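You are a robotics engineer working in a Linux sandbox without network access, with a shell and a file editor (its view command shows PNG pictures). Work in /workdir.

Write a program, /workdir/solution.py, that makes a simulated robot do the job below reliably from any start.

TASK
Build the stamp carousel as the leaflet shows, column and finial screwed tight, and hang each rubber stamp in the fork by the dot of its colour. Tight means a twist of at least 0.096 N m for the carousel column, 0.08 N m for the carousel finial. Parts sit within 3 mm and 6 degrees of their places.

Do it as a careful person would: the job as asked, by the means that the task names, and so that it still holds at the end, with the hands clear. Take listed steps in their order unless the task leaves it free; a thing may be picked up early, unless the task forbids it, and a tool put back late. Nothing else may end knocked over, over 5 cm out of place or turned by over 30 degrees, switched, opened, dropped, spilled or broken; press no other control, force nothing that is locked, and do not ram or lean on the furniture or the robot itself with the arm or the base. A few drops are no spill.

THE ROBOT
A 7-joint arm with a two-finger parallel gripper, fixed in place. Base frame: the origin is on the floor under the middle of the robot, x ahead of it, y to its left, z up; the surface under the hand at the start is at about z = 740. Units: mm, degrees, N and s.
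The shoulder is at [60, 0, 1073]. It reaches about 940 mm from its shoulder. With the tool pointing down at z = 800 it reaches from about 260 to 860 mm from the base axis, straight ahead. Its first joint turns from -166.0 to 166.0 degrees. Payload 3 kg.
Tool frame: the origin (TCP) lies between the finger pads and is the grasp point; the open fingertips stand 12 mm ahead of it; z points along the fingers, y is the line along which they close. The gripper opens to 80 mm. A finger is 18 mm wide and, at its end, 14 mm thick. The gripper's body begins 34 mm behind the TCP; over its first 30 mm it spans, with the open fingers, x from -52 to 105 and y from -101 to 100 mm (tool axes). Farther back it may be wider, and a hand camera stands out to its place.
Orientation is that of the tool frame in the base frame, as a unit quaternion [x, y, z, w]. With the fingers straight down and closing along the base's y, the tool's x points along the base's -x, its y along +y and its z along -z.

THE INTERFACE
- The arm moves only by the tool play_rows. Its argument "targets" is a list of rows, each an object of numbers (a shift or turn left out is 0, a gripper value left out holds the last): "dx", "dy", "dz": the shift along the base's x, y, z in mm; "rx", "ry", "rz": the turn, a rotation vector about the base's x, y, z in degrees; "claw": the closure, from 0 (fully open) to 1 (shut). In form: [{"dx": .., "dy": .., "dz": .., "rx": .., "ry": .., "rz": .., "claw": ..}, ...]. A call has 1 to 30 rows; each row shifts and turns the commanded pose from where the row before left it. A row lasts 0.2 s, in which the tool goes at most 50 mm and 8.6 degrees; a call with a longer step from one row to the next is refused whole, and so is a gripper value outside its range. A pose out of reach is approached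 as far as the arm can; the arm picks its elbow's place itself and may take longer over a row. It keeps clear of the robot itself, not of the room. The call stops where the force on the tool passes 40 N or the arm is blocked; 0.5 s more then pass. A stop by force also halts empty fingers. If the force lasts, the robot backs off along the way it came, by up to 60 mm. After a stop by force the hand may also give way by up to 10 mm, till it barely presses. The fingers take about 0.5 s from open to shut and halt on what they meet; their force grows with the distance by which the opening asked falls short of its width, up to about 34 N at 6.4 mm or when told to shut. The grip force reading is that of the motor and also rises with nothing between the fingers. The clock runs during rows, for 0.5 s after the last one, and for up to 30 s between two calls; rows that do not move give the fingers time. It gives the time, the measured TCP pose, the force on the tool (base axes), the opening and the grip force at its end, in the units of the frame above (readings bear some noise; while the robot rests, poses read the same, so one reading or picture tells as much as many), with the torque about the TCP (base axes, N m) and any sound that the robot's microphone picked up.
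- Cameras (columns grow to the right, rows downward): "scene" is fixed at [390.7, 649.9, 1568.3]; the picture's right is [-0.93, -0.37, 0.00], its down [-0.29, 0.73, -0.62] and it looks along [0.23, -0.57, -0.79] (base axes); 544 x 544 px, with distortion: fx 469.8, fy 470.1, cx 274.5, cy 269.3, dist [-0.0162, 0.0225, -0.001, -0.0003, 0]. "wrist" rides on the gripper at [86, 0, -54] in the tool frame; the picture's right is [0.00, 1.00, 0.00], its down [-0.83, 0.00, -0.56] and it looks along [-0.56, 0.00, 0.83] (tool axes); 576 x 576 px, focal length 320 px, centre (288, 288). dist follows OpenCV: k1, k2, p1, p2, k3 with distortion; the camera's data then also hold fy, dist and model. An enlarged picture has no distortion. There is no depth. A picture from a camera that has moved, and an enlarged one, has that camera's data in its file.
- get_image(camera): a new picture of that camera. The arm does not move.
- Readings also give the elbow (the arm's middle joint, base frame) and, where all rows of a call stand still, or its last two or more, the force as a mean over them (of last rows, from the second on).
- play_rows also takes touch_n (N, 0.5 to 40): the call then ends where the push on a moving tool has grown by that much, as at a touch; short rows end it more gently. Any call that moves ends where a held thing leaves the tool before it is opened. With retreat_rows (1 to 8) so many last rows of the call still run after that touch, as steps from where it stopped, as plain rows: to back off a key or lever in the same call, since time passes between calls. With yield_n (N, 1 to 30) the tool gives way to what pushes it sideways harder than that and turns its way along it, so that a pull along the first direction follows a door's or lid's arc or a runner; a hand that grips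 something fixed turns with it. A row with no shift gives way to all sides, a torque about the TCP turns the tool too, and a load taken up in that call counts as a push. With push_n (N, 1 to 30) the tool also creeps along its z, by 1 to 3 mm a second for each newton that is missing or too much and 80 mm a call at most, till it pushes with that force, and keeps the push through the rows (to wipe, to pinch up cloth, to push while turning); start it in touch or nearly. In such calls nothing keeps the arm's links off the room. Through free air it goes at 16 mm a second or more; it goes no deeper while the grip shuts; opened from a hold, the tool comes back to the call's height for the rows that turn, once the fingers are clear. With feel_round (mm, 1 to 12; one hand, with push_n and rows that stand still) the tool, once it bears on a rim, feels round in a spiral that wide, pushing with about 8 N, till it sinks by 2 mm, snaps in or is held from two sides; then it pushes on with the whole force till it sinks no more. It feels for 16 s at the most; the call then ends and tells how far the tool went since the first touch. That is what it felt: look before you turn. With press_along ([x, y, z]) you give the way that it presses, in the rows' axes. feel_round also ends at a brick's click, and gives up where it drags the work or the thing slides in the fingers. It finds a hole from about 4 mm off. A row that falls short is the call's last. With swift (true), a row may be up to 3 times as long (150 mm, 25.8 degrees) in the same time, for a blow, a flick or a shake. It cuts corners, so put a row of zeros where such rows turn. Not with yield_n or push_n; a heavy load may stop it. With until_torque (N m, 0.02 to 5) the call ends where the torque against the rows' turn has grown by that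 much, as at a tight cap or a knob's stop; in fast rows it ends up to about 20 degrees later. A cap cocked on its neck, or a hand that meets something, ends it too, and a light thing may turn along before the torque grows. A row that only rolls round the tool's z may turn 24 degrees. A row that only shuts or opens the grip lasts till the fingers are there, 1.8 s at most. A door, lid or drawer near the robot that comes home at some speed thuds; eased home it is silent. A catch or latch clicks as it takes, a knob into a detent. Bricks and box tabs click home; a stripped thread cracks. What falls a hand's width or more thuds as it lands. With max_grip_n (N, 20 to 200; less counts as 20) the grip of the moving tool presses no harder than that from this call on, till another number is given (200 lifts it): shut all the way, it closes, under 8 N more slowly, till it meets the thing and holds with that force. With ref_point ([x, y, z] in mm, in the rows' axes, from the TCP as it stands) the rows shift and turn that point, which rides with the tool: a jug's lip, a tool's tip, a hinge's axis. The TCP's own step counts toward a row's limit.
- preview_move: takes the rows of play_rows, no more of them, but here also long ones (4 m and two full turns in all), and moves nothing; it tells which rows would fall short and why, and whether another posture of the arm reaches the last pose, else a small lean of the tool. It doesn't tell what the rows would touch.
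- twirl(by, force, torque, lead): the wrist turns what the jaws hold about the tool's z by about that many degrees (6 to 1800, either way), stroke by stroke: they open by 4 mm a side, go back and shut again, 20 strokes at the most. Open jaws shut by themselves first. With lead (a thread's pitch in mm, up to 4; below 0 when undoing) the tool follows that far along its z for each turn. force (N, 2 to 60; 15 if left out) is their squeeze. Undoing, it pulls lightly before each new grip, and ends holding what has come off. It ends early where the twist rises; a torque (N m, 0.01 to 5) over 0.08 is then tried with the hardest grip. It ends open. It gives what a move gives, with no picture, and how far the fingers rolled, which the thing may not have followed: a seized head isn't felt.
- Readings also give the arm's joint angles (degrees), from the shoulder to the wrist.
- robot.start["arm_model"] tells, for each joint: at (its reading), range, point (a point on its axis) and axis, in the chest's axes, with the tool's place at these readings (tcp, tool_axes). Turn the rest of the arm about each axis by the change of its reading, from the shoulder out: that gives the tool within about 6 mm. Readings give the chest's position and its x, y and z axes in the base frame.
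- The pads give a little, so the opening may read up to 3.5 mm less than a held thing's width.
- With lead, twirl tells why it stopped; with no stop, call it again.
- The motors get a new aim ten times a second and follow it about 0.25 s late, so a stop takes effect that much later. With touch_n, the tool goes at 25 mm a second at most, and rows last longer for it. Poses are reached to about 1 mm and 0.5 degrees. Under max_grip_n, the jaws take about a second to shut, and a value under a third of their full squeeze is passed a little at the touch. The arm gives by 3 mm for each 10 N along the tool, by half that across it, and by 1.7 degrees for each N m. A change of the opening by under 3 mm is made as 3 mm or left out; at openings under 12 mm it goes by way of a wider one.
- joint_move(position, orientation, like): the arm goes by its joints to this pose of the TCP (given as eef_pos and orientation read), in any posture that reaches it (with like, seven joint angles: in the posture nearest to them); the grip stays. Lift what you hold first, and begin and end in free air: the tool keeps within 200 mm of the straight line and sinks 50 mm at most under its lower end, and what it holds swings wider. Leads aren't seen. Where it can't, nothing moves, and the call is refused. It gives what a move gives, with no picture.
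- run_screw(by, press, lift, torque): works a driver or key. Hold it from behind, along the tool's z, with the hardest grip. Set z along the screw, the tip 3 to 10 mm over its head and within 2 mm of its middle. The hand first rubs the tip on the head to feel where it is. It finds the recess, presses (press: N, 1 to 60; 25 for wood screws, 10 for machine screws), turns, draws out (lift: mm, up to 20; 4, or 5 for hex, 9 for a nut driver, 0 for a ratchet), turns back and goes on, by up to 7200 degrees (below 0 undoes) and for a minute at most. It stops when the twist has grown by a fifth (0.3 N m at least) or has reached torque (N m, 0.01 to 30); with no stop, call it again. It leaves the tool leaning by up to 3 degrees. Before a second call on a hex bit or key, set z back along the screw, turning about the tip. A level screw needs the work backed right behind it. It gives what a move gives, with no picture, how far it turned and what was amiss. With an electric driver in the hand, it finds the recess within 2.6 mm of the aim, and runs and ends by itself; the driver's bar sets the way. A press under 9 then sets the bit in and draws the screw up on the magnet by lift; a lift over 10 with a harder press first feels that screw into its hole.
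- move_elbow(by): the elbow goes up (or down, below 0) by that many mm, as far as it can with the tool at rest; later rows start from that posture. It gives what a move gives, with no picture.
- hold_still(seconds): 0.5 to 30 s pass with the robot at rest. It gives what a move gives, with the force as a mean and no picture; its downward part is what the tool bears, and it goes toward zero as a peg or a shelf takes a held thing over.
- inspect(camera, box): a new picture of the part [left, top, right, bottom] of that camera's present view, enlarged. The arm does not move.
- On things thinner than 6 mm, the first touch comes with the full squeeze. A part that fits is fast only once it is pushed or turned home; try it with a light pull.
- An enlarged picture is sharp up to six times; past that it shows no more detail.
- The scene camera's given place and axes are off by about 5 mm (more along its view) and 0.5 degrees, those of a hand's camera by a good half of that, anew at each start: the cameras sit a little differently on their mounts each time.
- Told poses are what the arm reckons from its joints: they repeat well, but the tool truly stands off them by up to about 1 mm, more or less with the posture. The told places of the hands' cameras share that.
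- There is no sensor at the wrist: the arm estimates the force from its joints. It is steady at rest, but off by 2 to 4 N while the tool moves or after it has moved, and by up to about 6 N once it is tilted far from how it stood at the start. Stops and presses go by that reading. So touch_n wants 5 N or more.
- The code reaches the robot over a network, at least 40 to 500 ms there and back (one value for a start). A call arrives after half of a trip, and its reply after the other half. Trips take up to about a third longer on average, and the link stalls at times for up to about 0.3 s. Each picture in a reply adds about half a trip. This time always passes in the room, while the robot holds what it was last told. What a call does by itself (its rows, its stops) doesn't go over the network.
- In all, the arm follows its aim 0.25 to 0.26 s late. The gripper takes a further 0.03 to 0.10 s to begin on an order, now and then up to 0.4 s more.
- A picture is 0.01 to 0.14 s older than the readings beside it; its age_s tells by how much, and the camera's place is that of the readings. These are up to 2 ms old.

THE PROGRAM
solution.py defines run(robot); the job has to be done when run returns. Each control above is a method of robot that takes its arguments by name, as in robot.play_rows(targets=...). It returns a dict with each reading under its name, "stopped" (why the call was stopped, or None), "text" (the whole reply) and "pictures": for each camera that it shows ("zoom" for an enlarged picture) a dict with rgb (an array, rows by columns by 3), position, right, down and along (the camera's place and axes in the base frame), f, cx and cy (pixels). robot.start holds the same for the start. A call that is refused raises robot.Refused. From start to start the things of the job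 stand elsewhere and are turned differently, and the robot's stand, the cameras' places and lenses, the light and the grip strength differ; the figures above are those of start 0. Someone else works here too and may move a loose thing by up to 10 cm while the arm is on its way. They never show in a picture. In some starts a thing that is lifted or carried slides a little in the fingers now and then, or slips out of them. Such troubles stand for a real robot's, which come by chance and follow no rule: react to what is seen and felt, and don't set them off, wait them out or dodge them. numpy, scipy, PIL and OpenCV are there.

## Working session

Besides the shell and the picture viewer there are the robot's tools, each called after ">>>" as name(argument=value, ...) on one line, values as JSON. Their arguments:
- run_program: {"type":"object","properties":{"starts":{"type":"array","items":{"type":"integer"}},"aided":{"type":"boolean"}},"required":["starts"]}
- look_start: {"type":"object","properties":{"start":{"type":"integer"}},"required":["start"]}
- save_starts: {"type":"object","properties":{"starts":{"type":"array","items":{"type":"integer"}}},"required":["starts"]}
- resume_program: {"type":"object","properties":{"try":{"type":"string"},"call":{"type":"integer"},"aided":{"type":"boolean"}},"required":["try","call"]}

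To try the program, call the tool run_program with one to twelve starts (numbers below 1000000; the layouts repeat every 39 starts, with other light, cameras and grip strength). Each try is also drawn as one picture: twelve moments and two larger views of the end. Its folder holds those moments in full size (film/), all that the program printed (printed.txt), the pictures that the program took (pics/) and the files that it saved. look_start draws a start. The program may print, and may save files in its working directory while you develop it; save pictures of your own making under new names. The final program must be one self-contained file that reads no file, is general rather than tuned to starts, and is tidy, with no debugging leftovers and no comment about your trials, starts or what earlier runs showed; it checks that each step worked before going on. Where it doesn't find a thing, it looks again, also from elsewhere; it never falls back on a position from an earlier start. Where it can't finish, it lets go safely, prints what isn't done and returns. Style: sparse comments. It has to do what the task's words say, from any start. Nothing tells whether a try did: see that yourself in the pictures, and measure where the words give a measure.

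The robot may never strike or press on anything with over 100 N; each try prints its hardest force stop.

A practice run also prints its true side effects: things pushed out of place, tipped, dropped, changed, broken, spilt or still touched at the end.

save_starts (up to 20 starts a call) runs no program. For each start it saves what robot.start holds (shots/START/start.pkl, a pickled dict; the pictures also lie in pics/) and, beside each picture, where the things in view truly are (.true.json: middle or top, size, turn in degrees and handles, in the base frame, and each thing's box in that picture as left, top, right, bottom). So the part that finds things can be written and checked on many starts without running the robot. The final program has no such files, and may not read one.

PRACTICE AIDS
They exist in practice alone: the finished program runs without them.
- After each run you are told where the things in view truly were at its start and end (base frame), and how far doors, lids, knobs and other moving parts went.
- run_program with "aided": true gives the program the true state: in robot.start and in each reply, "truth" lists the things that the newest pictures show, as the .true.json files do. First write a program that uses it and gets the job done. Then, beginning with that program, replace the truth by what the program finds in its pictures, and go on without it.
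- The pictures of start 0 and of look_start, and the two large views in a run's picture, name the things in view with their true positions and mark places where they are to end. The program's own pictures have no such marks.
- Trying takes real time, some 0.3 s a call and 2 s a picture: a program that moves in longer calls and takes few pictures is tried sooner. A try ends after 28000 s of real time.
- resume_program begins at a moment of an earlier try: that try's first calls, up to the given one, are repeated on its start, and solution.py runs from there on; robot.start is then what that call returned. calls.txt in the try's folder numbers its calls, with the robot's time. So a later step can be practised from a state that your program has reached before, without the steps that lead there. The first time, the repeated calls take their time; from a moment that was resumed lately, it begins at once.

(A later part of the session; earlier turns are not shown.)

```bash
cd /workdir && cat src/b_arm.py && cat src/d_cell.py
```

```text
class Arm:
    """Kinematics of the arm, from the model that the robot gives at the start."""

    def __init__(self, start):
        model = start["arm_model"]
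        axes = np.array(start["chest axes"], float).T
        origin = np.array(start["chest position"], float)
        self.zero = np.array(model["at"], float)
        self.low, self.high = np.array(model["range"], float).T + [[6], [-6]]
        self.low[3] = 30.0  # the elbow is straight just short of this
        self.points = np.array(model["point"], float) @ axes.T + origin
        self.axes = np.array([unit(axes @ a) for a in model["axis"]])
        self.tcp = axes @ model["tcp"] + origin
        self.frame = Rotation.from_matrix(axes @ np.array(model["tool_axes"], float).T).as_matrix()
        self.base = flat(self.points[0])

    def forward(self, q):
        R, t, points, axes = np.eye(3), np.zeros(3), [], []
        for point, axis, angle in zip(self.points, self.axes, q - self.zero):
            points.append(R @ point + t)
            axes.append(R @ axis)
            R = R @ turn(axis, angle)
            t = points[-1] - R @ point
        return R @ self.tcp + t, R @ self.frame, np.array(points), np.array(axes)

    def solve(self, p, R, q, relax=0):
        """Joint angles near q for a tool pose, or None. For `relax` steps the elbow is drawn upright."""
        q = np.array(q, float)
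        for i in range(40):
            tcp, frame, points, axes = self.forward(q)
            error = np.r_[(p - tcp) / 300, cv2.Rodrigues(R @ frame.T)[0].ravel()]
            if norm(error) < 1.5e-3 and i >= relax:
                return q
            J = np.vstack([np.cross(axes, tcp - points).T / 300, axes.T])
            error *= min(1, 0.4 / max(norm(error), 1e-9))
            pull = np.zeros(7)
            pull[2] = -0.8 * np.radians(q[2]) * (i < relax)
            for _ in range(2):
                inverse = J.T @ np.linalg.inv(J @ J.T + 1e-3 * np.eye(6))
                step = np.degrees(inverse @ (error - J @ pull) + pull)
                stuck = (q + step < self.low) | (q + step > self.high)
                if not stuck.any():
                    break
                J[:, stuck] = 0
            q = np.clip(q + step * min(1, 25 / max(abs(step).max(), 1e-9)), self.low, self.high)
        return None

    def posture(self, p, R):
        """An elbow-up posture for a tool pose, or None."""
        if norm(p - 207 * R[:, 2] - self.points[0]) > 812:
            return None
        azimuth, middle = bearing(p - self.base), (self.low[6] + self.high[6]) / 2
        roll = middle + wrap(azimuth - bearing(R[:, 1]) + 90 - middle)
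        q = self.solve(p, R, [azimuth, 15, 0, 115, 0, 50, roll], relax=8)
        return q if q is not None and abs(q[2]) < 60 and abs(q[4]) < 125 else None

    def balls(self, q):
        """Balls (x, y, z, radius) that enclose the forearm and the wrist."""
        _, _, points, axes = self.forward(q)
        elbow, wrist = points[3], points[5]
        spine = [(*(wrist + share * (elbow - wrist)), 66) for share in np.linspace(0, 1, 7)]
        cheeks = [(*(wrist + share * (elbow - wrist) + side * axes[5]), 52) for side in (-70, 70) for share in (0, 0.2)]
        return np.array(spine + cheeks + [(*(wrist + points[6]) / 2, 62)])


class Hand:
    """The robot's controls, in absolute poses."""

    def __init__(self, robot):
        self.robot, self.arm, self.camera = robot, Arm(robot.start), Camera()
        self.note(robot.start)

    def note(self, reply, aim=None):
        self.reply, self.stopped = reply, reply["stopped"]
        self.p, self.R = np.array(reply["eef_pos"], float), Rotation.from_quat(reply["orientation"]).as_matrix()
        self.q, self.width = np.array(reply["joint angles"], float), reply["width"]
        self.force = np.array(reply["wrist_force"], float)
        self.arrived = aim is not None and not self.stopped and norm(aim[0] - self.p) < 6
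        self.aim = aim if self.arrived else (self.p, self.R)
        return self.arrived

    def call(self, control, aim=None, **arguments):
        try:
            return self.note(getattr(self.robot, control)(**arguments), aim)
        except self.robot.Refused as refusal:
            raise Trouble(f"{control} was refused: {refusal}") from None

    def follow(self, poses, **options):
        for first in range(0, len(poses), 30):
            rows, (p, R) = [], self.aim
            for next_p, next_R in poses[first:first + 30]:
                change = np.r_[next_p - p, rotvec(next_R @ R.T)]
                rows.append(dict(zip(("dx", "dy", "dz", "rx", "ry", "rz"), change.tolist())))
                p, R = next_p, next_R
            if not self.call("play_rows", (p, R), targets=rows, **options):
                return False
        return True

    def line(self, p, R=None, speed=120, **options):
        start_p, start_R = self.aim
        spin = rotvec((start_R if R is None else R) @ start_R.T)
        count = 1 + int(max(norm(p - start_p) / (0.2 * speed), norm(spin) / 7))
        steps = [0.4] + [1] * (count - 1) + [0.6, 0.25] if speed > 30 else [1] * count
        shares = np.cumsum(steps) / sum(steps)
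        return self.follow([(start_p + s * (p - start_p), turn(s * spin) @ start_R) for s in shares], **options)

    def shift(self, by, speed=120, **options):
        return self.line(self.aim[0] + by, None, speed, **options)

    def orbit(self, centre, angle, rate=20, sink=0.0, **options):
        """Turns the tool about the upright line through `centre`."""
        start_p, start_R = self.aim
        steps = [0.25, 0.6] + [1] * (1 + int(abs(angle) / (0.2 * rate))) + [0.7, 0.4, 0.2, 0.1]
        shares = np.cumsum(steps) / sum(steps)
        return self.follow([(centre + turn(Z, s * angle) @ (start_p - centre) - s * sink * Z,
                             turn(Z, s * angle) @ start_R) for s in shares], **options)

    def joints(self, p, R, q):
        return self.call("joint_move", (p, R), position=p.tolist(),
                         orientation=Rotation.from_matrix(R).as_quat().tolist(), like=q.tolist())

    def jaws(self, width):
        self.call("play_rows", self.aim, targets=[{"claw": float(np.clip(1 - width / 80, 0, 1))}])

    def rest(self, seconds=0.5):
        self.call("hold_still", self.aim, seconds=seconds)

    def picture(self):
        return View(self.robot.get_image(camera="wrist")["pictures"]["wrist"], self.camera, self.width)

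    def close_up(self, points, margin=10):
        """An enlarged picture that takes in the given points."""
        local = ((points - self.p) @ self.R - LENS) @ LENS_AXES
        depth = np.maximum(local[:, 2:], 30)
        uv, pad = 288 + 320 * local[:, :2] / depth, 320 * margin / depth
        low, high = np.clip((uv - pad).min(0), 0, 576), np.clip((uv + pad).max(0), 0, 576)
        half = int(np.clip((high - low).max() / 2, 56, 288))
        if half > 260:
            return self.picture()
        u, v = np.clip((low + high) / 2, half, 576 - half).astype(int).tolist()
        reply = self.robot.inspect(camera="wrist", box=[u - half, v - half, u + half, v + half])
        return View(reply["pictures"]["zoom"], self.camera, self.width)


class Cell:
    """The table, what stands on it, and safe ways of moving among it."""

    def __init__(self, robot):
        self.hand = Hand(robot)
        self.arm, self.camera = self.hand.arm, self.hand.camera
        self.table, self.top = 740.0, None
        self.leaflet, self.wheel, self.foot, self.column, self.finial, self.collar = (
            Part(kind) for kind in ("leaflet", "wheel", "foot", "column", "finial", "collar"))
        self.stamps = [Part("stamp", colour) for colour in PAINTS]
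        self.parts = [self.leaflet, self.wheel, self.foot, self.column, *self.stamps, self.finial, self.collar]
        self.held, self.grasp = None, None

    def others(self, *but):
        names = {part.name for part in (*but, self.held) if part}
        return [part for part in self.parts if part.p is not None and part.name not in names]

    # Clearances

    def gap(self, balls, obstacles, floor_bonus=0.0):
        least = (balls[:, 2] - balls[:, 3]).min() - self.table + floor_bonus
        for part in obstacles:
            size = {"leaflet": 330, "wheel": 110, "column": 80, "foot": 70}.get(part.kind, 45)
            near = balls[np.linalg.norm(balls[:, :3] - part.middle, axis=1) - balls[:, 3] - size < min(least, 40)]
            if len(near):
                least = min(least, (part.distance(near[:, :3]) - near[:, 3]).min())
        return least

    def room(self, p, R, width, obstacles, load=None, q=None):
        """The least gap between the obstacles and the hand, its load (in the tool frame) and the arm."""
        fingers = FINGER_BALLS + [0, width / 2, 0, 0]
        tips = np.vstack([fingers, fingers * [1, -1, 1, 1]] + ([] if load is None else [load]))
        tips, body = (np.c_[p + balls[:, :3] @ R.T, balls[:, 3]] for balls in (tips, HAND_BALLS))
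        if q is not None:
            body = np.vstack([body, self.arm.balls(q)])
        return min(self.gap(tips, obstacles, floor_bonus=15), self.gap(body, obstacles))

    def load(self, grasp=None):
        grasp = grasp or self.grasp
        return None if grasp is None else np.pad(grasp.hull_points(), ((0, 0), (0, 1)))

    def slide_room(self, p, R, by, width, obstacles, load=None):
        count = 2 + int(norm(by) / 18)
        return min(self.room(p + s * by, R, width, obstacles, load) for s in np.linspace(0, 1, count))

    def travel(self, p, R):
        """Goes up as far as needed, across by the joints, and down to the pose."""
        hand, obstacles, load = self.hand, self.others(), self.load()
        start_p, start_R = hand.aim
        goal_q = self.arm.posture(p, R)
        if goal_q is None:
            raise Trouble("the pose is out of reach")
        ends = [self.room(*pose, hand.width, obstacles, load, q) for pose, q in ((hand.aim, hand.q), ((p, R), goal_q))]
        margin = min(20, min(ends) - 3)
        heights = [0] + [h for h in self.table + np.arange(100, 460, 40) if h > min(start_p[2], p[2]) + 10]
        for height, back in itertools.product(heights, (0, 70)):
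            ups = [max(height - end[2], 0) * Z for end in (start_p, p)]
            ups = [up - back * unit(flat(end - self.arm.base)) * (norm(up) > 0) for up, end in zip(ups, (start_p, p))]
            from_q = self.arm.solve(start_p + ups[0], start_R, hand.q) if norm(ups[0]) else hand.q
            to_q = self.arm.solve(p + ups[1], R, goal_q)
            if from_q is None or to_q is None:
                continue
            slides = (self.slide_room(*end, up, hand.width, obstacles, load) for end, up in zip((hand.aim, (p, R)), ups))
            legs = min(slides) >= min(margin, 4) and self.legs(from_q, to_q, obstacles, load, margin)
            if not legs:
                continue
            arrived = not norm(ups[0]) or hand.shift(ups[0])
            for q in legs[:-1]:
                arrived = arrived and hand.joints(*self.arm.forward(q)[:2], q)
            arrived = arrived and hand.joints(p + ups[1], R, to_q)
            self.check(arrived and (not norm(ups[1]) or hand.line(p, R)))
            return
        raise Trouble("no clear way leads to the pose")

    def legs(self, from_q, to_q, obstacles, load, margin):
        """The postures to pass through on a straight way in joint space, or None if it is not clear."""
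        path = np.linspace(from_q, to_q, 3 + int(abs(to_q - from_q).max() / 4))
        poses = [self.arm.forward(q)[:2] for q in path]
        if any(self.room(*pose, self.hand.width, obstacles, load, q) < margin for pose, q in zip(poses, path)):
            return None
        spots = np.array([p for p, _ in poses])
        stray = np.linalg.norm(spots - np.linspace(spots[0], spots[-1], len(spots)), axis=1).max()
        sag = min(spots[0, 2], spots[-1, 2]) - spots[:, 2].min()
        return list(np.linspace(from_q, to_q, 2 + int(max(stray / 120, sag / 30)))[1:])

    def check(self, arrived=True):
        """Raises if the load is gone or a move was cut short."""
        if self.held and self.hand.width < 3:
            lost, self.held, self.grasp = self.held, None, None
            lost.p = None
            raise Trouble(f"the {lost.name} slipped out of the fingers")
        if not arrived:
            raise Trouble(f"a move was cut short: {self.hand.stopped or 'it fell short'}")

    # Looking

    def survey(self, sideways=0.0):
        """Pictures of all of the table that lies within reach."""
        views = []
        azimuths = np.arange(-130, 131, 26) + sideways
        near = [(a, 440, 390, -8) for a in azimuths if self.on_table(self.arm.base + 620 * heading(a), 60)]
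        far = [(a, 640, 335, -14) for a in azimuths + 13 if self.on_table(self.arm.base + 830 * heading(a), 60)]
        if near and abs(self.hand.q[0] - near[0][0]) > abs(self.hand.q[0] - near[-1][0]):
            near, far = near[::-1], far[::-1]
        self.hand.jaws(80)
        for azimuth, radius, height, lean in near + far[::-1]:
            try:
                self.travel(self.arm.base + radius * heading(azimuth) + (self.table + height) * Z, tool(azimuth, lean))
            except Trouble:
                continue
            views.append(self.hand.picture())
        return views

    def on_table(self, point, margin=0.0):
        return cv2.pointPolygonTest(self.top, (float(point[0]), float(point[1])), True) >= margin

    def chart(self, views):
        return Chart(views, self.table, self.top.min(0) - 30, self.top.max(0) + 30)

    def first_look(self):
        pictures, scene = self.hand.robot.start["pictures"], Camera()
        views = [View(pictures["scene"], scene), View(pictures["wrist"], self.camera, self.hand.width)]
        for view in views:
            view.camera.balance([view])
        self.top = Chart(views, self.table, (-500, -1100), (1300, 1100)).top()
        for sideways in (0, 13, 6):
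            views = self.survey(sideways)
            self.camera.balance(views)
            self.top = Chart(views, self.table, (-500, -1100), (1300, 1100)).top()
            found = self.chart(views).find(self.wheel, [], self.top, lenient=True)
            if found:
                break
        else:
            raise Trouble("the wheel is not to be seen")
        self.wheel.p, self.wheel.R = found.p, found.R
        self.calibrate(views, [8, 6, 4, 3, 2, 2, 1, 1])
        self.locate(self.parts, views)
        self.calibrate(views + self.views_around(self.wheel), [4, 3, 2, 1.5, 1, 0.7, 0.6, 0.6])

    def calibrate(self, views, reaches):
        self.table += adjust([(self.wheel, views)], [9, 9, 0, 0, 0, 9], reaches, camera=self.camera)

    def views_around(self, part):
        views, outward = [], bearing(part.p - self.arm.base)
        reach = norm(flat(part.p - self.arm.base))
        for side, height, lean in ((0, 300, 0), (-70, 210, 10), (0, 170, 28), (70, 210, 10), (150, 220, -25)):
            R = tool(outward + side, lean)
            for p in (part.p + height * Z - 0.4 * height * heading(outward + side) * np.tan(np.radians(lean + 15))
                      - back * heading(outward) for back in max(reach - 780, 0) + np.array([0, 50, 100])):
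                try:
                    self.travel(p, R)
                except Trouble:
                    continue
                views.append(self.hand.close_up(part.world(ring(DOT_RADIUS + 10, 10))))
                break
        return views

    def locate(self, parts, views):
        chart = self.chart(views)
        for part in parts:
            part.p = None
        for part in parts:
            found = chart.find(part, self.others(), self.top)
            if found:
                part.p, part.R, part.label_known = found.p, found.R, False
```

```bash
cd /workdir && cat src/c_vision.py
```

```text
def sample(image, uv):
    points = np.asarray(uv, np.float32).reshape(-1, 2)
    count = len(points)
    points = np.vstack([points, np.zeros((512 - count % 512, 2), np.float32)]).reshape(-1, 512, 2)
    values = cv2.remap(image, points, None, cv2.INTER_LINEAR, borderMode=cv2.BORDER_REPLICATE)
    return values.reshape(-1, *image.shape[2:])[:count].reshape(*uv.shape[:-1], *image.shape[2:])


def log_tones(rgb):
    r, g, b = np.moveaxis(np.log(rgb + 4), -1, 0)
    return np.stack([(r + g + b) / 3, r - b, g - (r + b) / 2], -1)


def mismatch(tones, stuff):
    """Squared distance of colours from a material's, with room for shade and sheen."""
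    light, chroma = tones[..., 0], tones[..., 1:]
    if stuff == "table":
        return (np.maximum(abs(chroma[..., 0] + 0.06) - 0.15, 0) / 0.05) ** 2 + (chroma[..., 1] / 0.1) ** 2
    if stuff == "dot":
        return np.min([mismatch(tones, paint) for paint in PAINTS], axis=0)
    own = np.array(TONES[stuff][1:]) - GREY
    strength = np.clip((chroma - GREY) @ own / max(own @ own, 1e-6), 0.7, 1.3)
    off = ((chroma - GREY - strength[..., None] * own) ** 2).sum(-1) / (0.085 + 0.07 * norm(own)) ** 2
    return off + (np.maximum(abs(light - TONES[stuff][0]) - 0.25, 0) / 0.2) ** 2


def likeness(tones, stuff):
    return np.exp(-0.5 * mismatch(tones, stuff)).astype(np.float32)


class Camera:
    """What is learnt about a camera: how it truly sits on its mount, and how the table looks to it."""

    def __init__(self):
        self.mount = np.zeros(6)
        self.table_tone = np.zeros(3)

    def balance(self, views):
        tones = np.vstack([log_tones(v.rgb[:v.size * 2 // 3:3, ::3]).reshape(-1, 3) for v in views])
        self.table_tone = np.median(tones[tones[:, 1] < np.percentile(tones[:, 1], 60)], axis=0)


class View:
    def __init__(self, picture, camera, width=None):
        self.rgb = np.asarray(picture["rgb"], np.float32)
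        self.told = np.array(picture["position"], float)
        self.axes = Rotation.from_matrix(np.array([picture[k] for k in ("right", "down", "along")]).T).as_matrix()
        self.f, self.size = picture["f"], len(self.rgb)
        self.centre = np.array([picture["cx"], picture["cy"]]) - 0.5
        self.camera, self.width = camera, width
        self.hand_R = self.axes @ LENS_AXES.T
        self.hand_p = self.told - self.hand_R @ LENS
        r, g, b = np.moveaxis(self.rgb, -1, 0)
        self.signal = np.dstack([(r + g + b) / 3, 1.5 * (r - b), 1.5 * (g - (r + b) / 2)])
        self.grains = {}

    @property
    def eye(self):
        return self.told + self.axes @ self.camera.mount[:3]

    @property
    def R(self):
        return self.axes @ turn(self.camera.mount[3:])

    def project(self, points):
        local = (points - self.eye) @ self.R
        return self.centre + self.f * local[..., :2] / np.maximum(local[..., 2:], 1.0)

    def scale(self, point):
        return self.f / max((point - self.eye) @ self.R[:, 2], 1.0)

    def holds(self, uv, margin=3):
        return ((uv >= margin) & (uv <= np.array(self.rgb.shape[1::-1]) - 1 - margin)).all(-1)

    def tones(self, uv=None):
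        return log_tones(self.rgb if uv is None else sample(self.rgb, uv)) - self.camera.table_tone

    def hand(self):
        if self.width is None:
            return []
        pieces = [(shape + Y * self.width / 2) * [1, side, 1] for shape in FINGER_SHAPES for side in (-1, 1)]
        return [Hull(self, self.hand_p + piece @ self.hand_R.T) for piece in pieces + [PALM_FACE]]

    def open_area(self):
        area = np.ones(self.rgb.shape[:2], np.uint8)
        for hull in self.hand():
            cv2.fillConvexPoly(area, hull.corners.astype(np.int32), 0)
        return cv2.erode(area, np.ones((21, 21), np.uint8)).astype(np.float32)

    def grain(self, blur):
        """Edge direction (as a doubled angle) times edge strength, 0 to 1."""
        blur = round(2 * min(max(blur, 0.5), 6)) / 2
        if blur not in self.grains:
            smooth = cv2.GaussianBlur(self.signal, (0, 0), blur)
            gx, gy = (cv2.Sobel(smooth, cv2.CV_32F, *d) * ((blur + 0.7) / 8) for d in ((1, 0), (0, 1)))
            xx, yy, xy = (gx * gx).sum(2), (gy * gy).sum(2), (gx * gy).sum(2)
            total = xx + yy + (0.03 * smooth[..., 0] + 1.5) ** 2
            self.grains[blur] = np.dstack([(xx - yy) / total, 2 * xy / total])
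        return self.grains[blur]

    def edges(self, uv, normals, reach):
        """How far along its normal each point is from the nearest strong edge, and how sure that edge is."""
        step = max(0.5, reach / 14)
        count = int(reach / step) + 4
        steps = np.arange(-count, count + 1) * step
        across = np.array([-1, 0, 1])[:, None, None, None] * max(step, 0.8) * (normals[:, None, ::-1] * [1, -1])
        profile = sample(self.signal, uv[:, None] + steps[:, None] * normals[:, None] + across).mean(0)
        profile = gaussian_filter1d(profile, 1.2, axis=1, mode="nearest")
        slope = np.linalg.norm(profile[:, 2:] - profile[:, :-2], axis=2)
        peaks = (slope[:, 1:-1] >= slope[:, :-2]) & (slope[:, 1:-1] > slope[:, 2:])
        floor = 0.02 * profile[:, count, :1] + 1.5
        merit = peaks * np.sqrt(np.maximum(slope[:, 1:-1] - floor, 0)) * np.exp(-(steps[2:-2] / reach) ** 2)
        best, rows = merit.argmax(1) + 1, np.arange(len(uv))
        left, middle, right = (slope[rows, best + k] for k in (-1, 0, 1))
        shift = np.clip(0.5 * (right - left) / np.maximum(2 * middle - left - right, 1e-6), -0.5, 0.5)
        sure = np.clip(middle / floor[:, 0] - 1, 0, 1) * (merit.max(1) > 0)
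        return steps[best + 1] + shift * step, sure


class Hull:
    def __init__(self, view, points):
        uv = view.project(points)
        self.first = cv2.convexHull(uv.astype(np.float32), returnPoints=False).ravel()
        self.second = np.roll(self.first, -1)
        self.corners = uv[self.first]
        sides = uv[self.second] - self.corners
        self.lengths = np.maximum(np.linalg.norm(sides, axis=1), 1e-9)
        self.normals = sides[:, ::-1] * [1, -1] / self.lengths[:, None]
        self.offsets = (self.normals * self.corners).sum(1)

    def outside(self, uv):
        return (uv @ self.normals.T - self.offsets).max(-1)


def outline(view, part, others=()):
    """Points on the part's visible edges, their outward normals in the picture, and the stuff inside them."""
    scale = view.scale(part.middle)
    spots, normals, stuffs = np.zeros((0, 3)), np.zeros((0, 2)), np.zeros(0, object)
    if scale > view.f / 40:
        return spots, normals, stuffs
    pieces = part.pieces()
    hulls = [Hull(view, points) for _, points in pieces]
    step = max(scale * (1.0 if len(pieces) < 5 else 2.0), 1.5, max(h.lengths.sum() for h in hulls) / 150)
    for i, (hull, (stuff, points)) in enumerate(zip(hulls, pieces)):
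        ends = np.cumsum(hull.lengths)
        along = np.arange(step / 2, ends[-1], step)
        side = np.searchsorted(ends, along)
        share = ((ends[side] - along) / hull.lengths[side])[:, None]
        new = points[hull.first[side]] * share + points[hull.second[side]] * (1 - share)
        uv = view.project(new)
        keep = view.holds(uv)
        for j, other in enumerate(hulls):
            if j > i or (j < i and pieces[j][0] == stuff):
                keep &= other.outside(uv + hull.normals[side] * 0.15 * scale) > 0
        spots, normals = np.vstack([spots, new[keep]]), np.vstack([normals, hull.normals[side][keep]])
        stuffs = np.r_[stuffs, [stuff] * keep.sum()]
    uv = view.project(spots)
    keep = np.ones(len(uv), bool)
    for hull in view.hand():
        keep &= hull.outside(uv) > 1 + 0.5 * scale
    sight = unit(part.middle - view.eye)
    for other in others:
        offset = other.middle - part.middle
        if offset @ sight < 0 and norm(np.cross(offset, sight)) < 130:
            for _, points in other.pieces():
                keep &= Hull(view, points).outside(uv) > 1
    return spots[keep], normals[keep], stuffs[keep]


def seek(part, views, span, step, turns=(np.eye(3),), plane=(X, Y), pivot=None, others=()):
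    """Moves the part to the shift and turn at which its outline lies best on the pictures' edges."""
    ticks = np.arange(-round(span / step), round(span / step) + 1) * step
    shifts = np.array(list(itertools.product(ticks, ticks))) @ np.array(plane)
    pivot = part.middle if pivot is None else pivot
    best = (-1.0, part.p, part.R)
    for R in turns:
        trial = part.at(pivot + R @ (part.p - pivot), R @ part.R)
        total, count = np.zeros(len(shifts)), 10
        for view in views:
            spots, normals, _ = outline(view, trial, others)
            if len(spots):
                skip = 1 + len(spots) // 70
                (nx, ny), spots = normals[::skip].T, spots[::skip]
                grain = sample(view.grain(0.6 * step * view.scale(pivot)), view.project(spots + shifts[:, None]))
                total += skip * (grain[..., 0] @ (nx * nx - ny * ny) + grain[..., 1] @ (2 * nx * ny))
                count += skip * len(spots)
        if total.max() / count > best[0]:
            best = (total.max() / count, trial.p + shifts[total.argmax()], trial.R)
    _, part.p, part.R = best


def adjust(sightings, slack, reaches, frame=np.eye(3), others=(), camera=None):
    """Fits the poses of (part, views) pairs to edges; with a camera, also its mount and the table's height."""
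    spread = np.r_[np.tile(slack, len(sightings)), [4, 4, 5, 0.4, 0.4, 0.4, 1.0] if camera else np.zeros(7)] + 1e-4
    moved = np.zeros(len(spread))
    if camera:
        moved[-7:-1] = camera.mount
    for reach in reaches:
        H, b = np.diag(spread ** -2.0), -moved / spread ** 2
        for i, (part, views) in enumerate(sightings):
            slots = np.r_[6 * i:6 * i + 6, -7:0]
            for view in views:
                spots, normals, _ = outline(view, part, others)
                if len(spots) < 5:
                    continue
                uv, scale = view.project(spots), view.scale(part.middle)
                window = max(reach, 1.5 / scale)
                gaps, sure = view.edges(uv, normals, window * scale)
                gaps = gaps / scale
                g = np.stack([((view.project(spots + 0.01 * e) - uv) * normals).sum(1) for e in np.eye(3)], 1)
                g /= 0.01 * scale
                J = np.c_[g @ frame, np.radians(np.cross(spots - part.middle, g)) @ frame,
                          -g @ view.axes, -np.radians(np.cross(spots - view.eye, g)) @ view.axes, g[:, 2]]
                weights = sure / (1 + (gaps / (0.35 * window)) ** 2) ** 2 / (0.3 ** 2 + (0.6 / scale) ** 2)
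                H[np.ix_(slots, slots)] += J.T @ (J * weights[:, None])
                b[slots] += J.T @ (weights * gaps)
        change = np.linalg.solve(H, b)
        moved += change
        for (part, _), own in zip(sightings, change[:-7].reshape(-1, 6)):
            R, middle = turn(frame @ own[3:]), part.middle
            part.p, part.R = middle + R @ (part.p - middle) + frame @ own[:3] + change[-1] * Z, R @ part.R
        if camera:
            camera.mount = camera.mount + change[-7:-1]
    return moved[-1]


def agreement(part, views, others=()):
    """The share of the outline that lies on edges, and how well the colours just inside it match."""
    hits, colours = [np.zeros(8)], [np.zeros(3)]
    for view in views:
        spots, normals, stuffs = outline(view, part, others)
        if len(spots) < 5:
            continue
        uv, scale = view.project(spots), view.scale(part.middle)
        near = max(0.5 * scale, 0.9)
        gaps, sure = view.edges(uv, normals, 2 * near)
        hits.append((abs(gaps) < near) * np.minimum(2 * sure, 1))
        tones = view.tones(uv - normals * max(3 * scale, 2))
        for stuff in set(stuffs) - {"hole", "steel"}:
            colours.append(likeness(tones[stuffs == stuff], stuff))
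    return np.concatenate(hits).mean(), np.concatenate(colours).mean()


def settle(part, views, span, yaws=(0,), others=()):
    """Finds a part that rests within `span` of where it is thought to be."""
    step = max(span / 6, 0.8)
    seek(part, views, span, step, [turn(Z, yaw) for yaw in yaws], others=others)
    tip = 0 if part.upright else 1.5
    adjust([(part, views)], [5, 5, tip / 2, tip, tip, 10], [2 * step, 1.5, 1, 0.7, 0.6], others=others)
    return agreement(part, views, others)


class Chart:
    """Several views laid over each other on a grid across the table, at any height."""
    CELL = 3.0

    def __init__(self, views, table, low, high):
        self.views, self.table = views, table
        self.low = np.array(low[:2], float)
        xs, ys = (np.arange(low[i], high[i], self.CELL) for i in (0, 1))
        self.grid = np.dstack(np.meshgrid(xs, ys) + (np.zeros((len(ys), len(xs))),))
        self.tones = [view.tones() for view in views]
        self.areas = [view.open_area() for view in views]
        self.maps, self.lookups, self.layers = {}, {}, {}

    def layer(self, stuff, height=0.0):
        height = 4 * round(height / 4)
        if stuff not in self.maps:
            self.maps[stuff] = [likeness(t, stuff) * area for t, area in zip(self.tones, self.areas)]
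        if height not in self.lookups:
            uvs = [v.project(self.grid + (self.table + height) * Z).astype(np.float32) for v in self.views]
            self.lookups[height] = uvs, sum(cv2.remap(a, uv, None, cv2.INTER_LINEAR) for a, uv in zip(self.areas, uvs))
        if (stuff, height) not in self.layers:
            uvs, seen = self.lookups[height]
            total = sum(cv2.remap(m, uv, None, cv2.INTER_LINEAR) for m, uv in zip(self.maps[stuff], uvs))
            self.layers[stuff, height] = total / (seen + 0.3)
        return self.layers[stuff, height]

    def top(self):
        """Corners of the table top, as far as it is seen."""
        mask = cv2.morphologyEx((self.layer("table") > 0.45).astype(np.uint8), cv2.MORPH_OPEN, np.ones((5, 5)))
        contours = cv2.findContours(mask, cv2.RETR_EXTERNAL, cv2.CHAIN_APPROX_SIMPLE)[0]
        if not contours:
            raise Trouble("the table top is not in view")
        return (cv2.convexHull(max(contours, key=cv2.contourArea))[:, 0] * self.CELL + self.low).astype(np.float32)

    def guesses(self, part, rest, count=4):
        attitude, lift, period = rest
        marks = MARKS[part.kind]
        yaws = np.arange(0, period, {36: 6, 180: 45, 360: 10}[period]) if period else [0]
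        height, width = self.grid.shape[:2]
        best, best_yaw = np.full((height, width), -9, np.float32), np.zeros((height, width), np.float32)
        for yaw in yaws:
            score = np.zeros((height, width), np.float32)
            for stuff, spot, weight in marks:
                spot = turn(Z, yaw) @ attitude @ spot + lift * Z
                layer = self.layer(part.colour if stuff == "paint" else stuff, max(spot[2], 0))
                dx, dy = np.round(spot[:2] / self.CELL).astype(int)
                if abs(dx) < width and abs(dy) < height:
                    score[max(-dy, 0):height - max(dy, 0), max(-dx, 0):width - max(dx, 0)] += (
                        weight * layer[max(dy, 0):height - max(-dy, 0), max(dx, 0):width - max(-dx, 0)])
            best_yaw[score > best] = yaw
            best = np.maximum(best, score)
        best /= sum(weight for _, _, weight in marks if weight > 0)
        found = []
        while len(found) < count and best.max() > max([0.08] + [0.5 * score for score, _ in found]):
            row, col = np.unravel_index(best.argmax(), best.shape)
            p = self.grid[row, col] + (self.table + lift) * Z
            found.append((best[row, col], part.at(p, turn(Z, best_yaw[row, col]) @ attitude)))
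            cv2.circle(best, (int(col), int(row)), 7, -9, -1)
        return found

    def find(self, part, others, top, lenient=False):
        """The best-supported resting pose of the part that is on the table and not taken by another."""
        best = (0.0, None)
        for rest in RESTS[part.kind]:
            yaws = {0: (0,), 36: (-4, 0, 4), 180: range(-75, 91, 15), 360: (-8, -4, 0, 4, 8)}[rest[2]]
            for score, guess in self.guesses(part, rest):
                if cv2.pointPolygonTest(top, tuple(guess.middle[:2]), False) < 0 or best[0] > score * 0.9:
                    continue
                edge, colour = settle(guess, self.views, 18 if part.kind == "leaflet" else 9, yaws, others)
                clash = any(other.distance(guess.middle[None])[0] < 4 for other in others if other.kind != "leaflet")
                if edge > (0.25 if lenient else 0.45) and colour > 0.25 and not clash and score * edge > best[0]:
                    best = (score * edge, guess)
        return best[1]
```

```bash
cd /workdir && cat dev/exp.py dev/rec.py dev/mk.sh && cat runs/009_start1/printed.txt
```

```text
def say(h,tag):
    r=h.reply; print(tag,h.p,'F',h.force,'T',r['wrist_torque'],'w',h.width,'|',h.stopped,{k:v for k,v in r.items() if k not in ('stopped','text','time_s','eef_pos','orientation','wrist_force','wrist_torque','width','finger_force','joint angles','elbow','chest position','chest axes','truth','pictures') and 'joints allow' not in k})
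def experiment(robot):
    c=Cell(robot); h=c.hand
    c.first_look()
    print('mount',c.camera.mount,c.table,[p.name for p in c.parts if p.p is None])
    col,foot=c.column,c.foot
    az=bearing(foot.p-c.arm.base); vs=[]
    for side in (-60,60):
        c.travel(foot.p+150*Z,tool(az+side)); vs.append(h.close_up(foot.hull_points())); vs.append(h.close_up(foot.world([30*Z,42*Z]),15))
    print('foot',foot.p,settle(foot,vs,3),foot.p)
    R=tool(bearing(col.R[:,2]),-45); p=col.world(121*Z)+2*Z
    h.jaws(30); c.travel(p+70*Z,R)
    print('col',col.p,settle(col,[h.close_up(col.hull_points())],6,(-3,0,3)),col.p,col.R[:,2])
    R=tool(bearing(col.R[:,2]),-45); p=col.world(121*Z)+2*Z
    h.line(p,R,60); say(h,'down'); h.jaws(0); say(h,'shut')
    def inhand(tag):
        v=h.close_up(col.hull_points()); 
        adjust([(col,[v])],[3,.5,3,.5,4,.5],[3,2,1.5,1,.7,.6,.6],frame=v.hand_R)
        c.grasp=col.at((col.p-v.hand_p)@v.hand_R,v.hand_R.T@col.R); print(tag,agreement(col,[v]),c.grasp.p,c.grasp.R[:,2]); return v
    def sync(): col.p,col.R=h.p+h.R@c.grasp.p,h.R@c.grasp.R
    inhand('table'); c.held=col
    h.shift(90*Z); sync(); inhand('lifted'); say(h,'lifted')
    def pose(facing,z):
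        R=tool(facing,45); R=swing(R@c.grasp.R[:,2],Z)@R; return foot.p+z*Z-R@c.grasp.p,R
    f=az+60
    c.travel(*pose(f,STUD_TOP+25)); sync(); v=inhand('hover'); say(h,'hover'); print(h.q)
    f2=foot.at(foot.p); print('foot now',settle(f2,[h.picture()],3,others=[col]),f2.p)
    h.line(*pose(f,STUD_TOP+3),40); say(h,'above')
    h.line(*pose(f,STUD_TOP-8),4,touch_n=6); say(h,'touch'); sync(); print(col.p-foot.p); inhand('touch'); print(col.p-foot.p)
    h.call('play_rows',targets=[{}]*5,push_n=8,press_along=[0,0,-1]); say(h,'push'); sync(); inhand('push'); print(col.p-foot.p)
    h.orbit(foot.p,-100,20,0.4); say(h,'orbit'); print(h.q); sync(); inhand('orbit'); print(col.p-foot.p)
    h.jaws(30); c.held=c.grasp=None; h.rest(1); h.shift(-50*h.R[:,2]+20*Z)
    vs=[]
    for side in (-60,60):
        c.travel(foot.p+235*Z,tool(az+side)); vs.append(h.close_up(col.hull_points()))
    adjust([(col,vs)],[3,3,3,3,3,0],[3,2,1.5,1,.7,.6,.6]); print('standing',agreement(col,vs),col.p-foot.p,col.R[:,2])
    h.line(col.world(124*Z),tool(az+60),50); say(h,'top')
    for i in range(6):
        h.call('twirl',by=1800,force=20,torque=0.13,lead=1.25); say(h,'twirl')
        if i==0: print(h.reply['text'])
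        h.picture()


class Recorder:
    def __init__(self, robot):
        self.robot, self.start, self.Refused, self.log = robot, robot.start, robot.Refused, []
        self.truth = {t['name']: t for t in robot.start.get('truth', [])}
        self.out = open('calls.pkl', 'wb')
        self.put(('start', {}, robot.start))

    def put(self, item):
        import pickle
        name, kw, r = item
        if isinstance(r, dict):
            r = dict(r)
            if name != 'start':
                r['pictures'] = {c: {k: v for k, v in p.items() if k != 'rgb'} for c, p in r['pictures'].items()}
        pickle.dump((name, kw, r), self.out); self.out.flush(); self.log.append(name)

    def __getattr__(self, name):
        def call(**kw):
            try:
                r = getattr(self.robot, name)(**kw)
            except self.robot.Refused as e:
                self.put((name, kw, str(e))); raise
            self.put((name, kw, r))
            for t in r.get('truth', []): self.truth[t['name']] = t
            return r
        return call


np.set_printoptions(precision=2, suppress=True, linewidth=200)
_run = globals().get('run')


def run(robot):
    (globals().get('experiment') or _run)(Recorder(robot) if hasattr(robot, 'start') and not hasattr(robot, 'offline') else robot)
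#!/bin/bash
# mk.sh [exp file]: dev build with recorder;  mk.sh final: clean build
cd /workdir
if [ "$1" = final ]; then cat src/*.py > solution.py; else cat src/*.py ${1:+dev/$1} dev/rec.py > solution.py; fi
python3 -m py_compile solution.py && rm -rf __pycache__
mount [ 0.66  0.66 -3.6  -0.48 -0.04 -0.05] 740.5315273143622 []
foot [610.36  98.89 740.29] (np.float64(0.9633821653977536), np.float64(0.8782044384086588)) [609.81  99.6  740.29]
col [443.47 197.35 755.81] (np.float64(0.8182488136952466), np.float64(0.8937742356145386)) [442.54 198.39 754.01] [ 0.75 -0.66  0.04]
down [533.3 118.2 761.9] F [-1.4 -3.7  3.8] T [-0.1, -0.18, -0.35] w 30.1 | None {}
shut [533.1 118.3 761.9] F [-2.6 -5.9  7.1] T [-0.1, -0.3, -0.55] w 9.1 | None {'mean force': [-1.79, -4.19, 4.25]}
table (np.float64(0.8953488372093024), np.float64(0.9175121665449071)) [82.23 -0.48 89.28] [-0.71  0.   -0.71]
lifted (np.float64(0.9405641472616861), np.float64(0.9331683665513992)) [82.2  -0.59 89.12] [-0.7   0.   -0.71]
lifted [533.2 118.3 851.3] F [-0.3 -2.7 -1.5] T [0.11, -0.08, -0.37] w 9.1 | None {}
hover (np.float64(0.9534883720930233), np.float64(0.499548339143847)) [82.19 -0.67 89.3 ] [-0.7   0.   -0.71]
hover [608.4  96.4 928.9] F [ 1.  -2.3  1.6] T [-0.15, 0.02, -0.04] w 9.1 | None {}
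[  -0.5   11.5    3.1  131.    70.1   42.6 -124.1]
foot now (np.float64(0.8043478260869565), np.float64(0.8546728722510799)) [609.9  100.   740.29]
above [608.1  96.2 907.1] F [ 0.8 -4.9  3.4] T [0.11, 0.0, 0.04] w 9.1 | None {}
touch [608.3  96.3 895.9] F [ 0.4 -4.2  2.2] T [0.08, -0.05, -0.07] w 9.1 | None {}
[-0.08 -0.54 34.29]
touch (np.float64(0.9272807995018931), np.float64(0.4371508865524794)) [81.37 -0.91 90.34] [-0.69  0.01 -0.72]
[ 0.14  0.28 33.72]
push [608.9  97.  894.3] F [ 2.4 -2.1  7.7] T [-0.01, 0.21, 0.08] w 9.1 | None {'mean force': [2.25, -2.74, 5.7]}
push (np.float64(0.9275832755028168), np.float64(0.4730188702058075)) [81.69 -0.54 89.88] [-0.69  0.   -0.72]
[ 0.25  0.16 32.58]
orbit [607.5 101.  893.9] F [ 3.  -0.8  6. ] T [0.11, -0.09, 0.04] w 9.1 | None {}
[  72.3   44.9  -53.9  111.7  164.8  -16.2 -101.2]
orbit (np.float64(0.9241234701733256), np.float64(0.5320930331945419)) [81.9  -0.73 89.49] [-0.7   0.   -0.72]
[ 0.54 -0.23 32.18]
standing (np.float64(0.8349728627955957), np.float64(0.9039250350406612)) [ 0.19  1.35 32.7 ] [ 0. -0.  1.]
top [609.4 101.  897. ] F [ 0.4 -1.1  0.2] T [0.07, -0.07, -0.03] w 30.1 | None {}
twirl [609.  100.6 893.9] F [ 1.3 -0.4  0.3] T [0.0, 0.14, -0.09] w 17.9 | None {'mean force': [0.77, -0.36, -0.04], 'fingers rolled': 1100.0, 'strokes': 7}
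time_s: 175.7
eef_pos: [609.0, 100.6, 893.9]
orientation: [0.91, 0.415, 0.004, -0.008]
wrist_force: [1.3, -0.4, 0.3]
mean force: [0.77, -0.36, -0.04]
wrist_torque: [0.0, 0.14, -0.09]
width: 17.9
finger_force: 0.0
joint angles: [61.8, 26.6, -52.2, 124.2, 32.5, 43.3, 118.8]
elbow: [206.1, 134.0, 1333.1]
chest position: [-0.0, 0.2, 1072.8]
chest axes: [[1.0, 0.0, 0.0], [0.0, 1.0, 0.0], [0.0, 0.0, 1.0]]
fingers rolled: 1100.0
strokes: 7
twirl [606.2  97.6 891.7] F [ 1.6 -0.8  0.3] T [-0.13, 0.05, -0.01] w 38.1 | the twist at the wrist rose to the torque asked for {'mean force': [1.63, -0.73, 0.2], 'fingers rolled': 406.0, 'strokes': 5}
twirl [605.8  97.3 891.7] F [ 1.6 -1.   0.8] T [0.14, -0.01, -0.17] w 17.9 | the twist at the wrist rose to the torque asked for {'mean force': [1.51, -0.94, 0.66], 'fingers rolled': 3.0, 'strokes': 2}
twirl [606.   97.1 891.6] F [ 1.6 -0.6 -0.5] T [0.15, 0.06, -0.08] w 17.4 | the twist at the wrist rose to the torque asked for {'mean force': [1.56, -0.58, -0.47], 'fingers rolled': 18.0, 'strokes': 2}
twirl [606.   97.  891.7] F [ 0.8 -1.8  0.3] T [0.21, -0.14, -0.04] w 17.4 | the twist at the wrist rose to the torque asked for {'mean force': [0.85, -1.87, 0.21], 'fingers rolled': 2.0, 'strokes': 2}
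twirl [605.6  96.9 891.6] F [-0.3 -0.6  0.3] T [0.0, -0.21, -0.03] w 16.6 | the twist at the wrist rose to the torque asked for {'mean force': [-0.29, -0.56, 0.36], 'fingers rolled': 2.0, 'strokes': 2}
```

```bash
cd /workdir && ls runs/ runs/009_start1 runs/009_start1/film; cat runs/009_start1/calls.txt | tail -40; cat shots/1/pics/*scene*.true.json | head -c 5000
```

```text
runs/:
002_start1
004_start0
005_start0
006_start0
007_start1
007_start20
007_start28
007_start37
007_start4
007_start9
008_start0
009_start1

runs/009_start1:
calls.txt
film
film.png
pics
printed.txt
solution.py

runs/009_start1/film:
00_0s.png
01_12s.png
02_38s.png
03_50s.png
04_61s.png
05_74s.png
06_79s.png
07_94s.png
08_107s.png
09_176s.png
10_239s.png
11_273s.png
37 66.1 s joint_move
38 66.3 s inspect
39 68.7 s play_rows
40 69.8 s play_rows
41 70.0 s get_image
42 72.0 s play_rows
43 72.2 s get_image
44 74.1 s play_rows
45 78.9 s joint_move
46 79.1 s get_image
47 79.4 s get_image
48 81.2 s play_rows
49 84.9 s play_rows
50 85.1 s get_image
51 86.9 s play_rows
52 87.1 s get_image
53 93.9 s play_rows
54 95.0 s play_rows
55 95.4 s get_image
56 97.0 s play_rows
57 98.7 s hold_still
58 100.6 s play_rows
59 102.0 s play_rows
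60 107.5 s joint_move
61 107.7 s inspect
62 111.5 s joint_move
63 111.7 s inspect
64 114.6 s play_rows
65 175.7 s twirl
66 175.9 s get_image
67 226.8 s twirl
68 227.0 s get_image
69 238.6 s twirl
70 238.8 s get_image
71 250.6 s twirl
72 250.8 s get_image
73 261.9 s twirl
74 262.1 s get_image
75 272.9 s twirl
76 273.1 s get_image
{"time_s": 0.0, "things": [{"name": "carousel wheel", "centre": [695.0, 525.0, 755.0], "size": [208.0, 206.0, 30.0], "yaw": -124.0, "tilt": 0, "foot_top_z": [740.0, 770.0], "box": [66, 305, 157, 379]}, {"name": "brass collar", "centre": [523.0, 349.0, 744.0], "size": [22.0, 22.0, 9.0], "yaw": -147.0, "tilt": 0, "foot_top_z": [740.0, 749.0], "box": [210, 337, 221, 348]}, {"name": "red rubber stamp", "centre": [573.0, -146.0, 776.0], "size": [38.0, 24.0, 72.0], "yaw": 175.0, "tilt": 0, "foot_top_z": [740.0, 812.0], "box": [333, 217, 347, 242]}, {"name": "orange rubber stamp", "centre": [740.0, -163.0, 776.0], "size": [38.0, 24.0, 72.0], "yaw": -90.0, "tilt": 0, "foot_top_z": [740.0, 812.0], "box": [297, 189, 310, 212]}, {"name": "yellow rubber stamp", "centre": [446.0, 8.0, 776.0], "size": [38.0, 24.0, 72.0], "yaw": -162.0, "tilt": 0, "foot_top_z": [740.0, 812.0], "box": [329, 268, 346, 293]}, {"name": "green rubber stamp", "centre": [549.0, -36.0, 776.0], "size": [38.0, 24.0, 72.0], "yaw": -104.0, "tilt": 0, "foot_top_z": [740.0, 812.0], "box": [313, 239, 328, 264]}, {"name": "blue rubber stamp", "centre": [682.0, -11.0, 776.0], "size": [38.0, 24.0, 72.0], "yaw": -80.0, "tilt": 0, "foot_top_z": [740.0, 812.0], "box": [275, 219, 288, 245]}, {"name": "purple rubber stamp", "centre": [660.0, -89.0, 776.0], "size": [38.0, 24.0, 72.0], "yaw": -157.0, "tilt": 0, "foot_top_z": [740.0, 812.0], "box": [298, 211, 312, 235]}, {"name": "pink rubber stamp", "centre":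 [411.0, -199.0, 776.0], "size": [38.0, 24.0, 72.0], "yaw": 7.0, "tilt": 0, "foot_top_z": [740.0, 812.0], "box": [389, 237, 405, 262]}, {"name": "brown rubber stamp", "centre": [544.0, -234.0, 776.0], "size": [38.0, 24.0, 72.0], "yaw": -94.0, "tilt": 0, "foot_top_z": [740.0, 812.0], "box": [361, 209, 374, 233]}, {"name": "black rubber stamp", "centre": [721.0, -233.0, 776.0], "size": [38.0, 24.0, 72.0], "yaw": -93.0, "tilt": 0, "foot_top_z": [740.0, 812.0], "box": [318, 183, 330, 206]}, {"name": "white rubber stamp", "centre": [483.0, -67.0, 776.0], "size": [38.0, 24.0, 72.0], "yaw": -84.0, "tilt": 0, "foot_top_z": [740.0, 812.0], "box": [339, 246, 353, 271]}, {"name": "carousel column", "centre": [500.0, 149.0, 757.0], "size": [36.0, 36.0, 151.0], "yaw": 138.0, "tilt": 88, "foot_top_z": [737.0, 778.0], "box": [277, 277, 292, 329]}, {"name": "carousel finial", "centre": [389.0, 142.0, 755.0], "size": [25.0, 25.0, 30.0], "yaw": -132.0, "tilt": 0, "foot_top_z": [740.0, 770.0], "box": [313, 321, 324, 333]}, {"name": "carousel foot", "centre": [610.0, 100.0, 761.0], "size": [132.0, 132.0, 42.0], "yaw": -90.0, "tilt": 0, "foot_top_z": [740.0, 782.0], "box": [245, 253, 293, 290]}]}
```

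```bash
cd /workdir && ls runs/009_start1/*.png runs/*.png 2>/dev/null; ls runs/009_start1/pics | tail -30
```

```text
runs/009_start1/film.png
050_wrist.json
050_wrist.png
052_wrist.json
052_wrist.png
056_wrist.json
056_wrist.png
057_wrist.json
057_wrist.png
062_wrist.json
062_wrist.png
064_wrist.json
064_wrist.png
068_wrist.json
068_wrist.png
076_zoom.json
076_zoom.png
078_zoom.json
078_zoom.png
083_wrist.json
083_wrist.png
086_wrist.json
086_wrist.png
088_wrist.json
088_wrist.png
091_wrist.json
091_wrist.png
094_wrist.json
094_wrist.png
096_wrist.json
096_wrist.png
```

View /workdir/runs/009_start1/film.png

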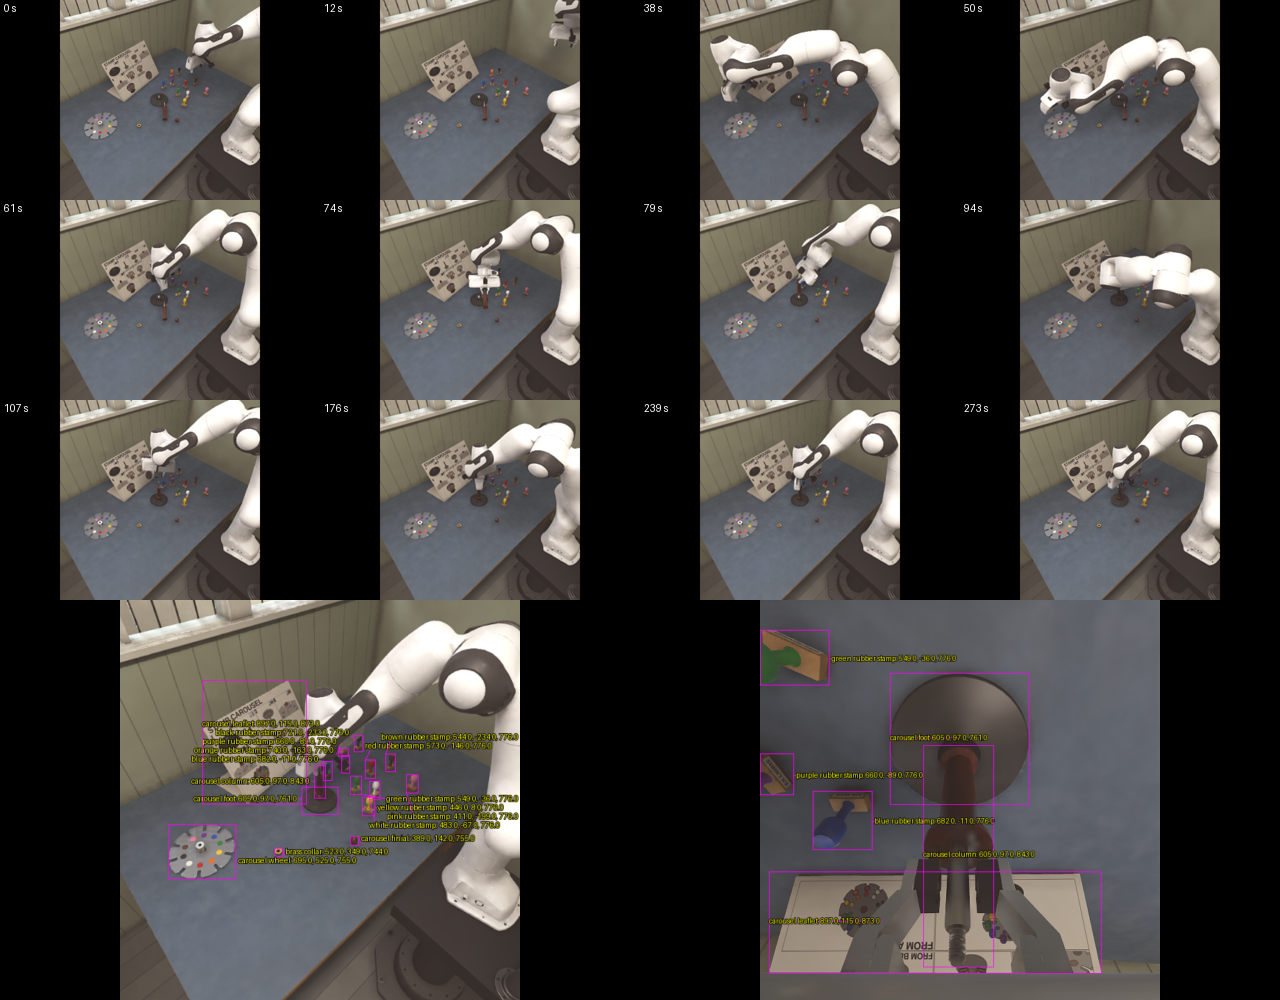

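View /workdir/start0/pics/000_scene.png

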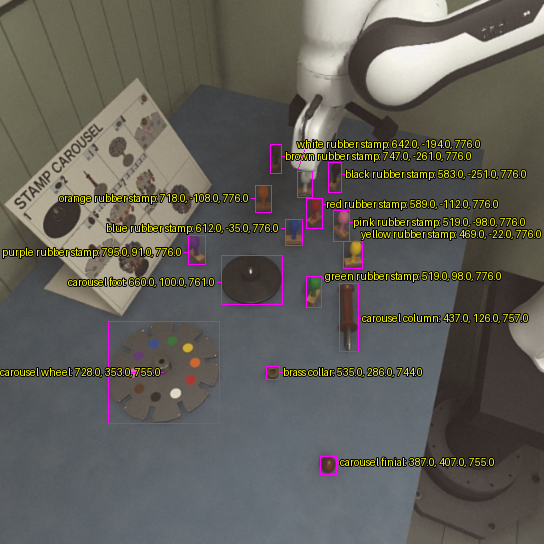

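```bash
cd /workdir && cat > solution.py <<'E'
import numpy as np
def run(robot):
    def tr(r):
        d={t['name']:t for t in r.get('truth',[])}
        return [(d[n]['centre'],d[n]['yaw']) for n in ('carousel foot','carousel column') if n in d]
    def say(tag,r): print(tag,r['eef_pos'],'F',r['wrist_force'],'T',r['wrist_torque'],'w',r['width'],r['finger_force'],'q7',r['joint angles'][6],r['stopped'],tr(r))
    say('start',robot.get_image(camera='wrist') if 0 else robot.hold_still(seconds=0.5))
    r=robot.get_image(camera='wrist'); print(tr(r), list(r))
    for k in range(4):
        r=robot.play_rows(targets=[{'rz':20}]*7); say('back',r)
        r=robot.play_rows(targets=[{'claw':1}],max_grip_n=200); say('shut',r)
        stop=False
        for i in range(14):
            r=robot.play_rows(targets=[{'rz':-2.5,'dz':-0.0087}]*4); say('turn %d %d'%(k,i),r)
            print('   ',tr(robot.get_image(camera='wrist')))
        r=robot.play_rows(targets=[{'claw':0.75}]); say('open',r)
        print('   ',tr(robot.get_image(camera='wrist')))
E
```

```text
(no output)
```

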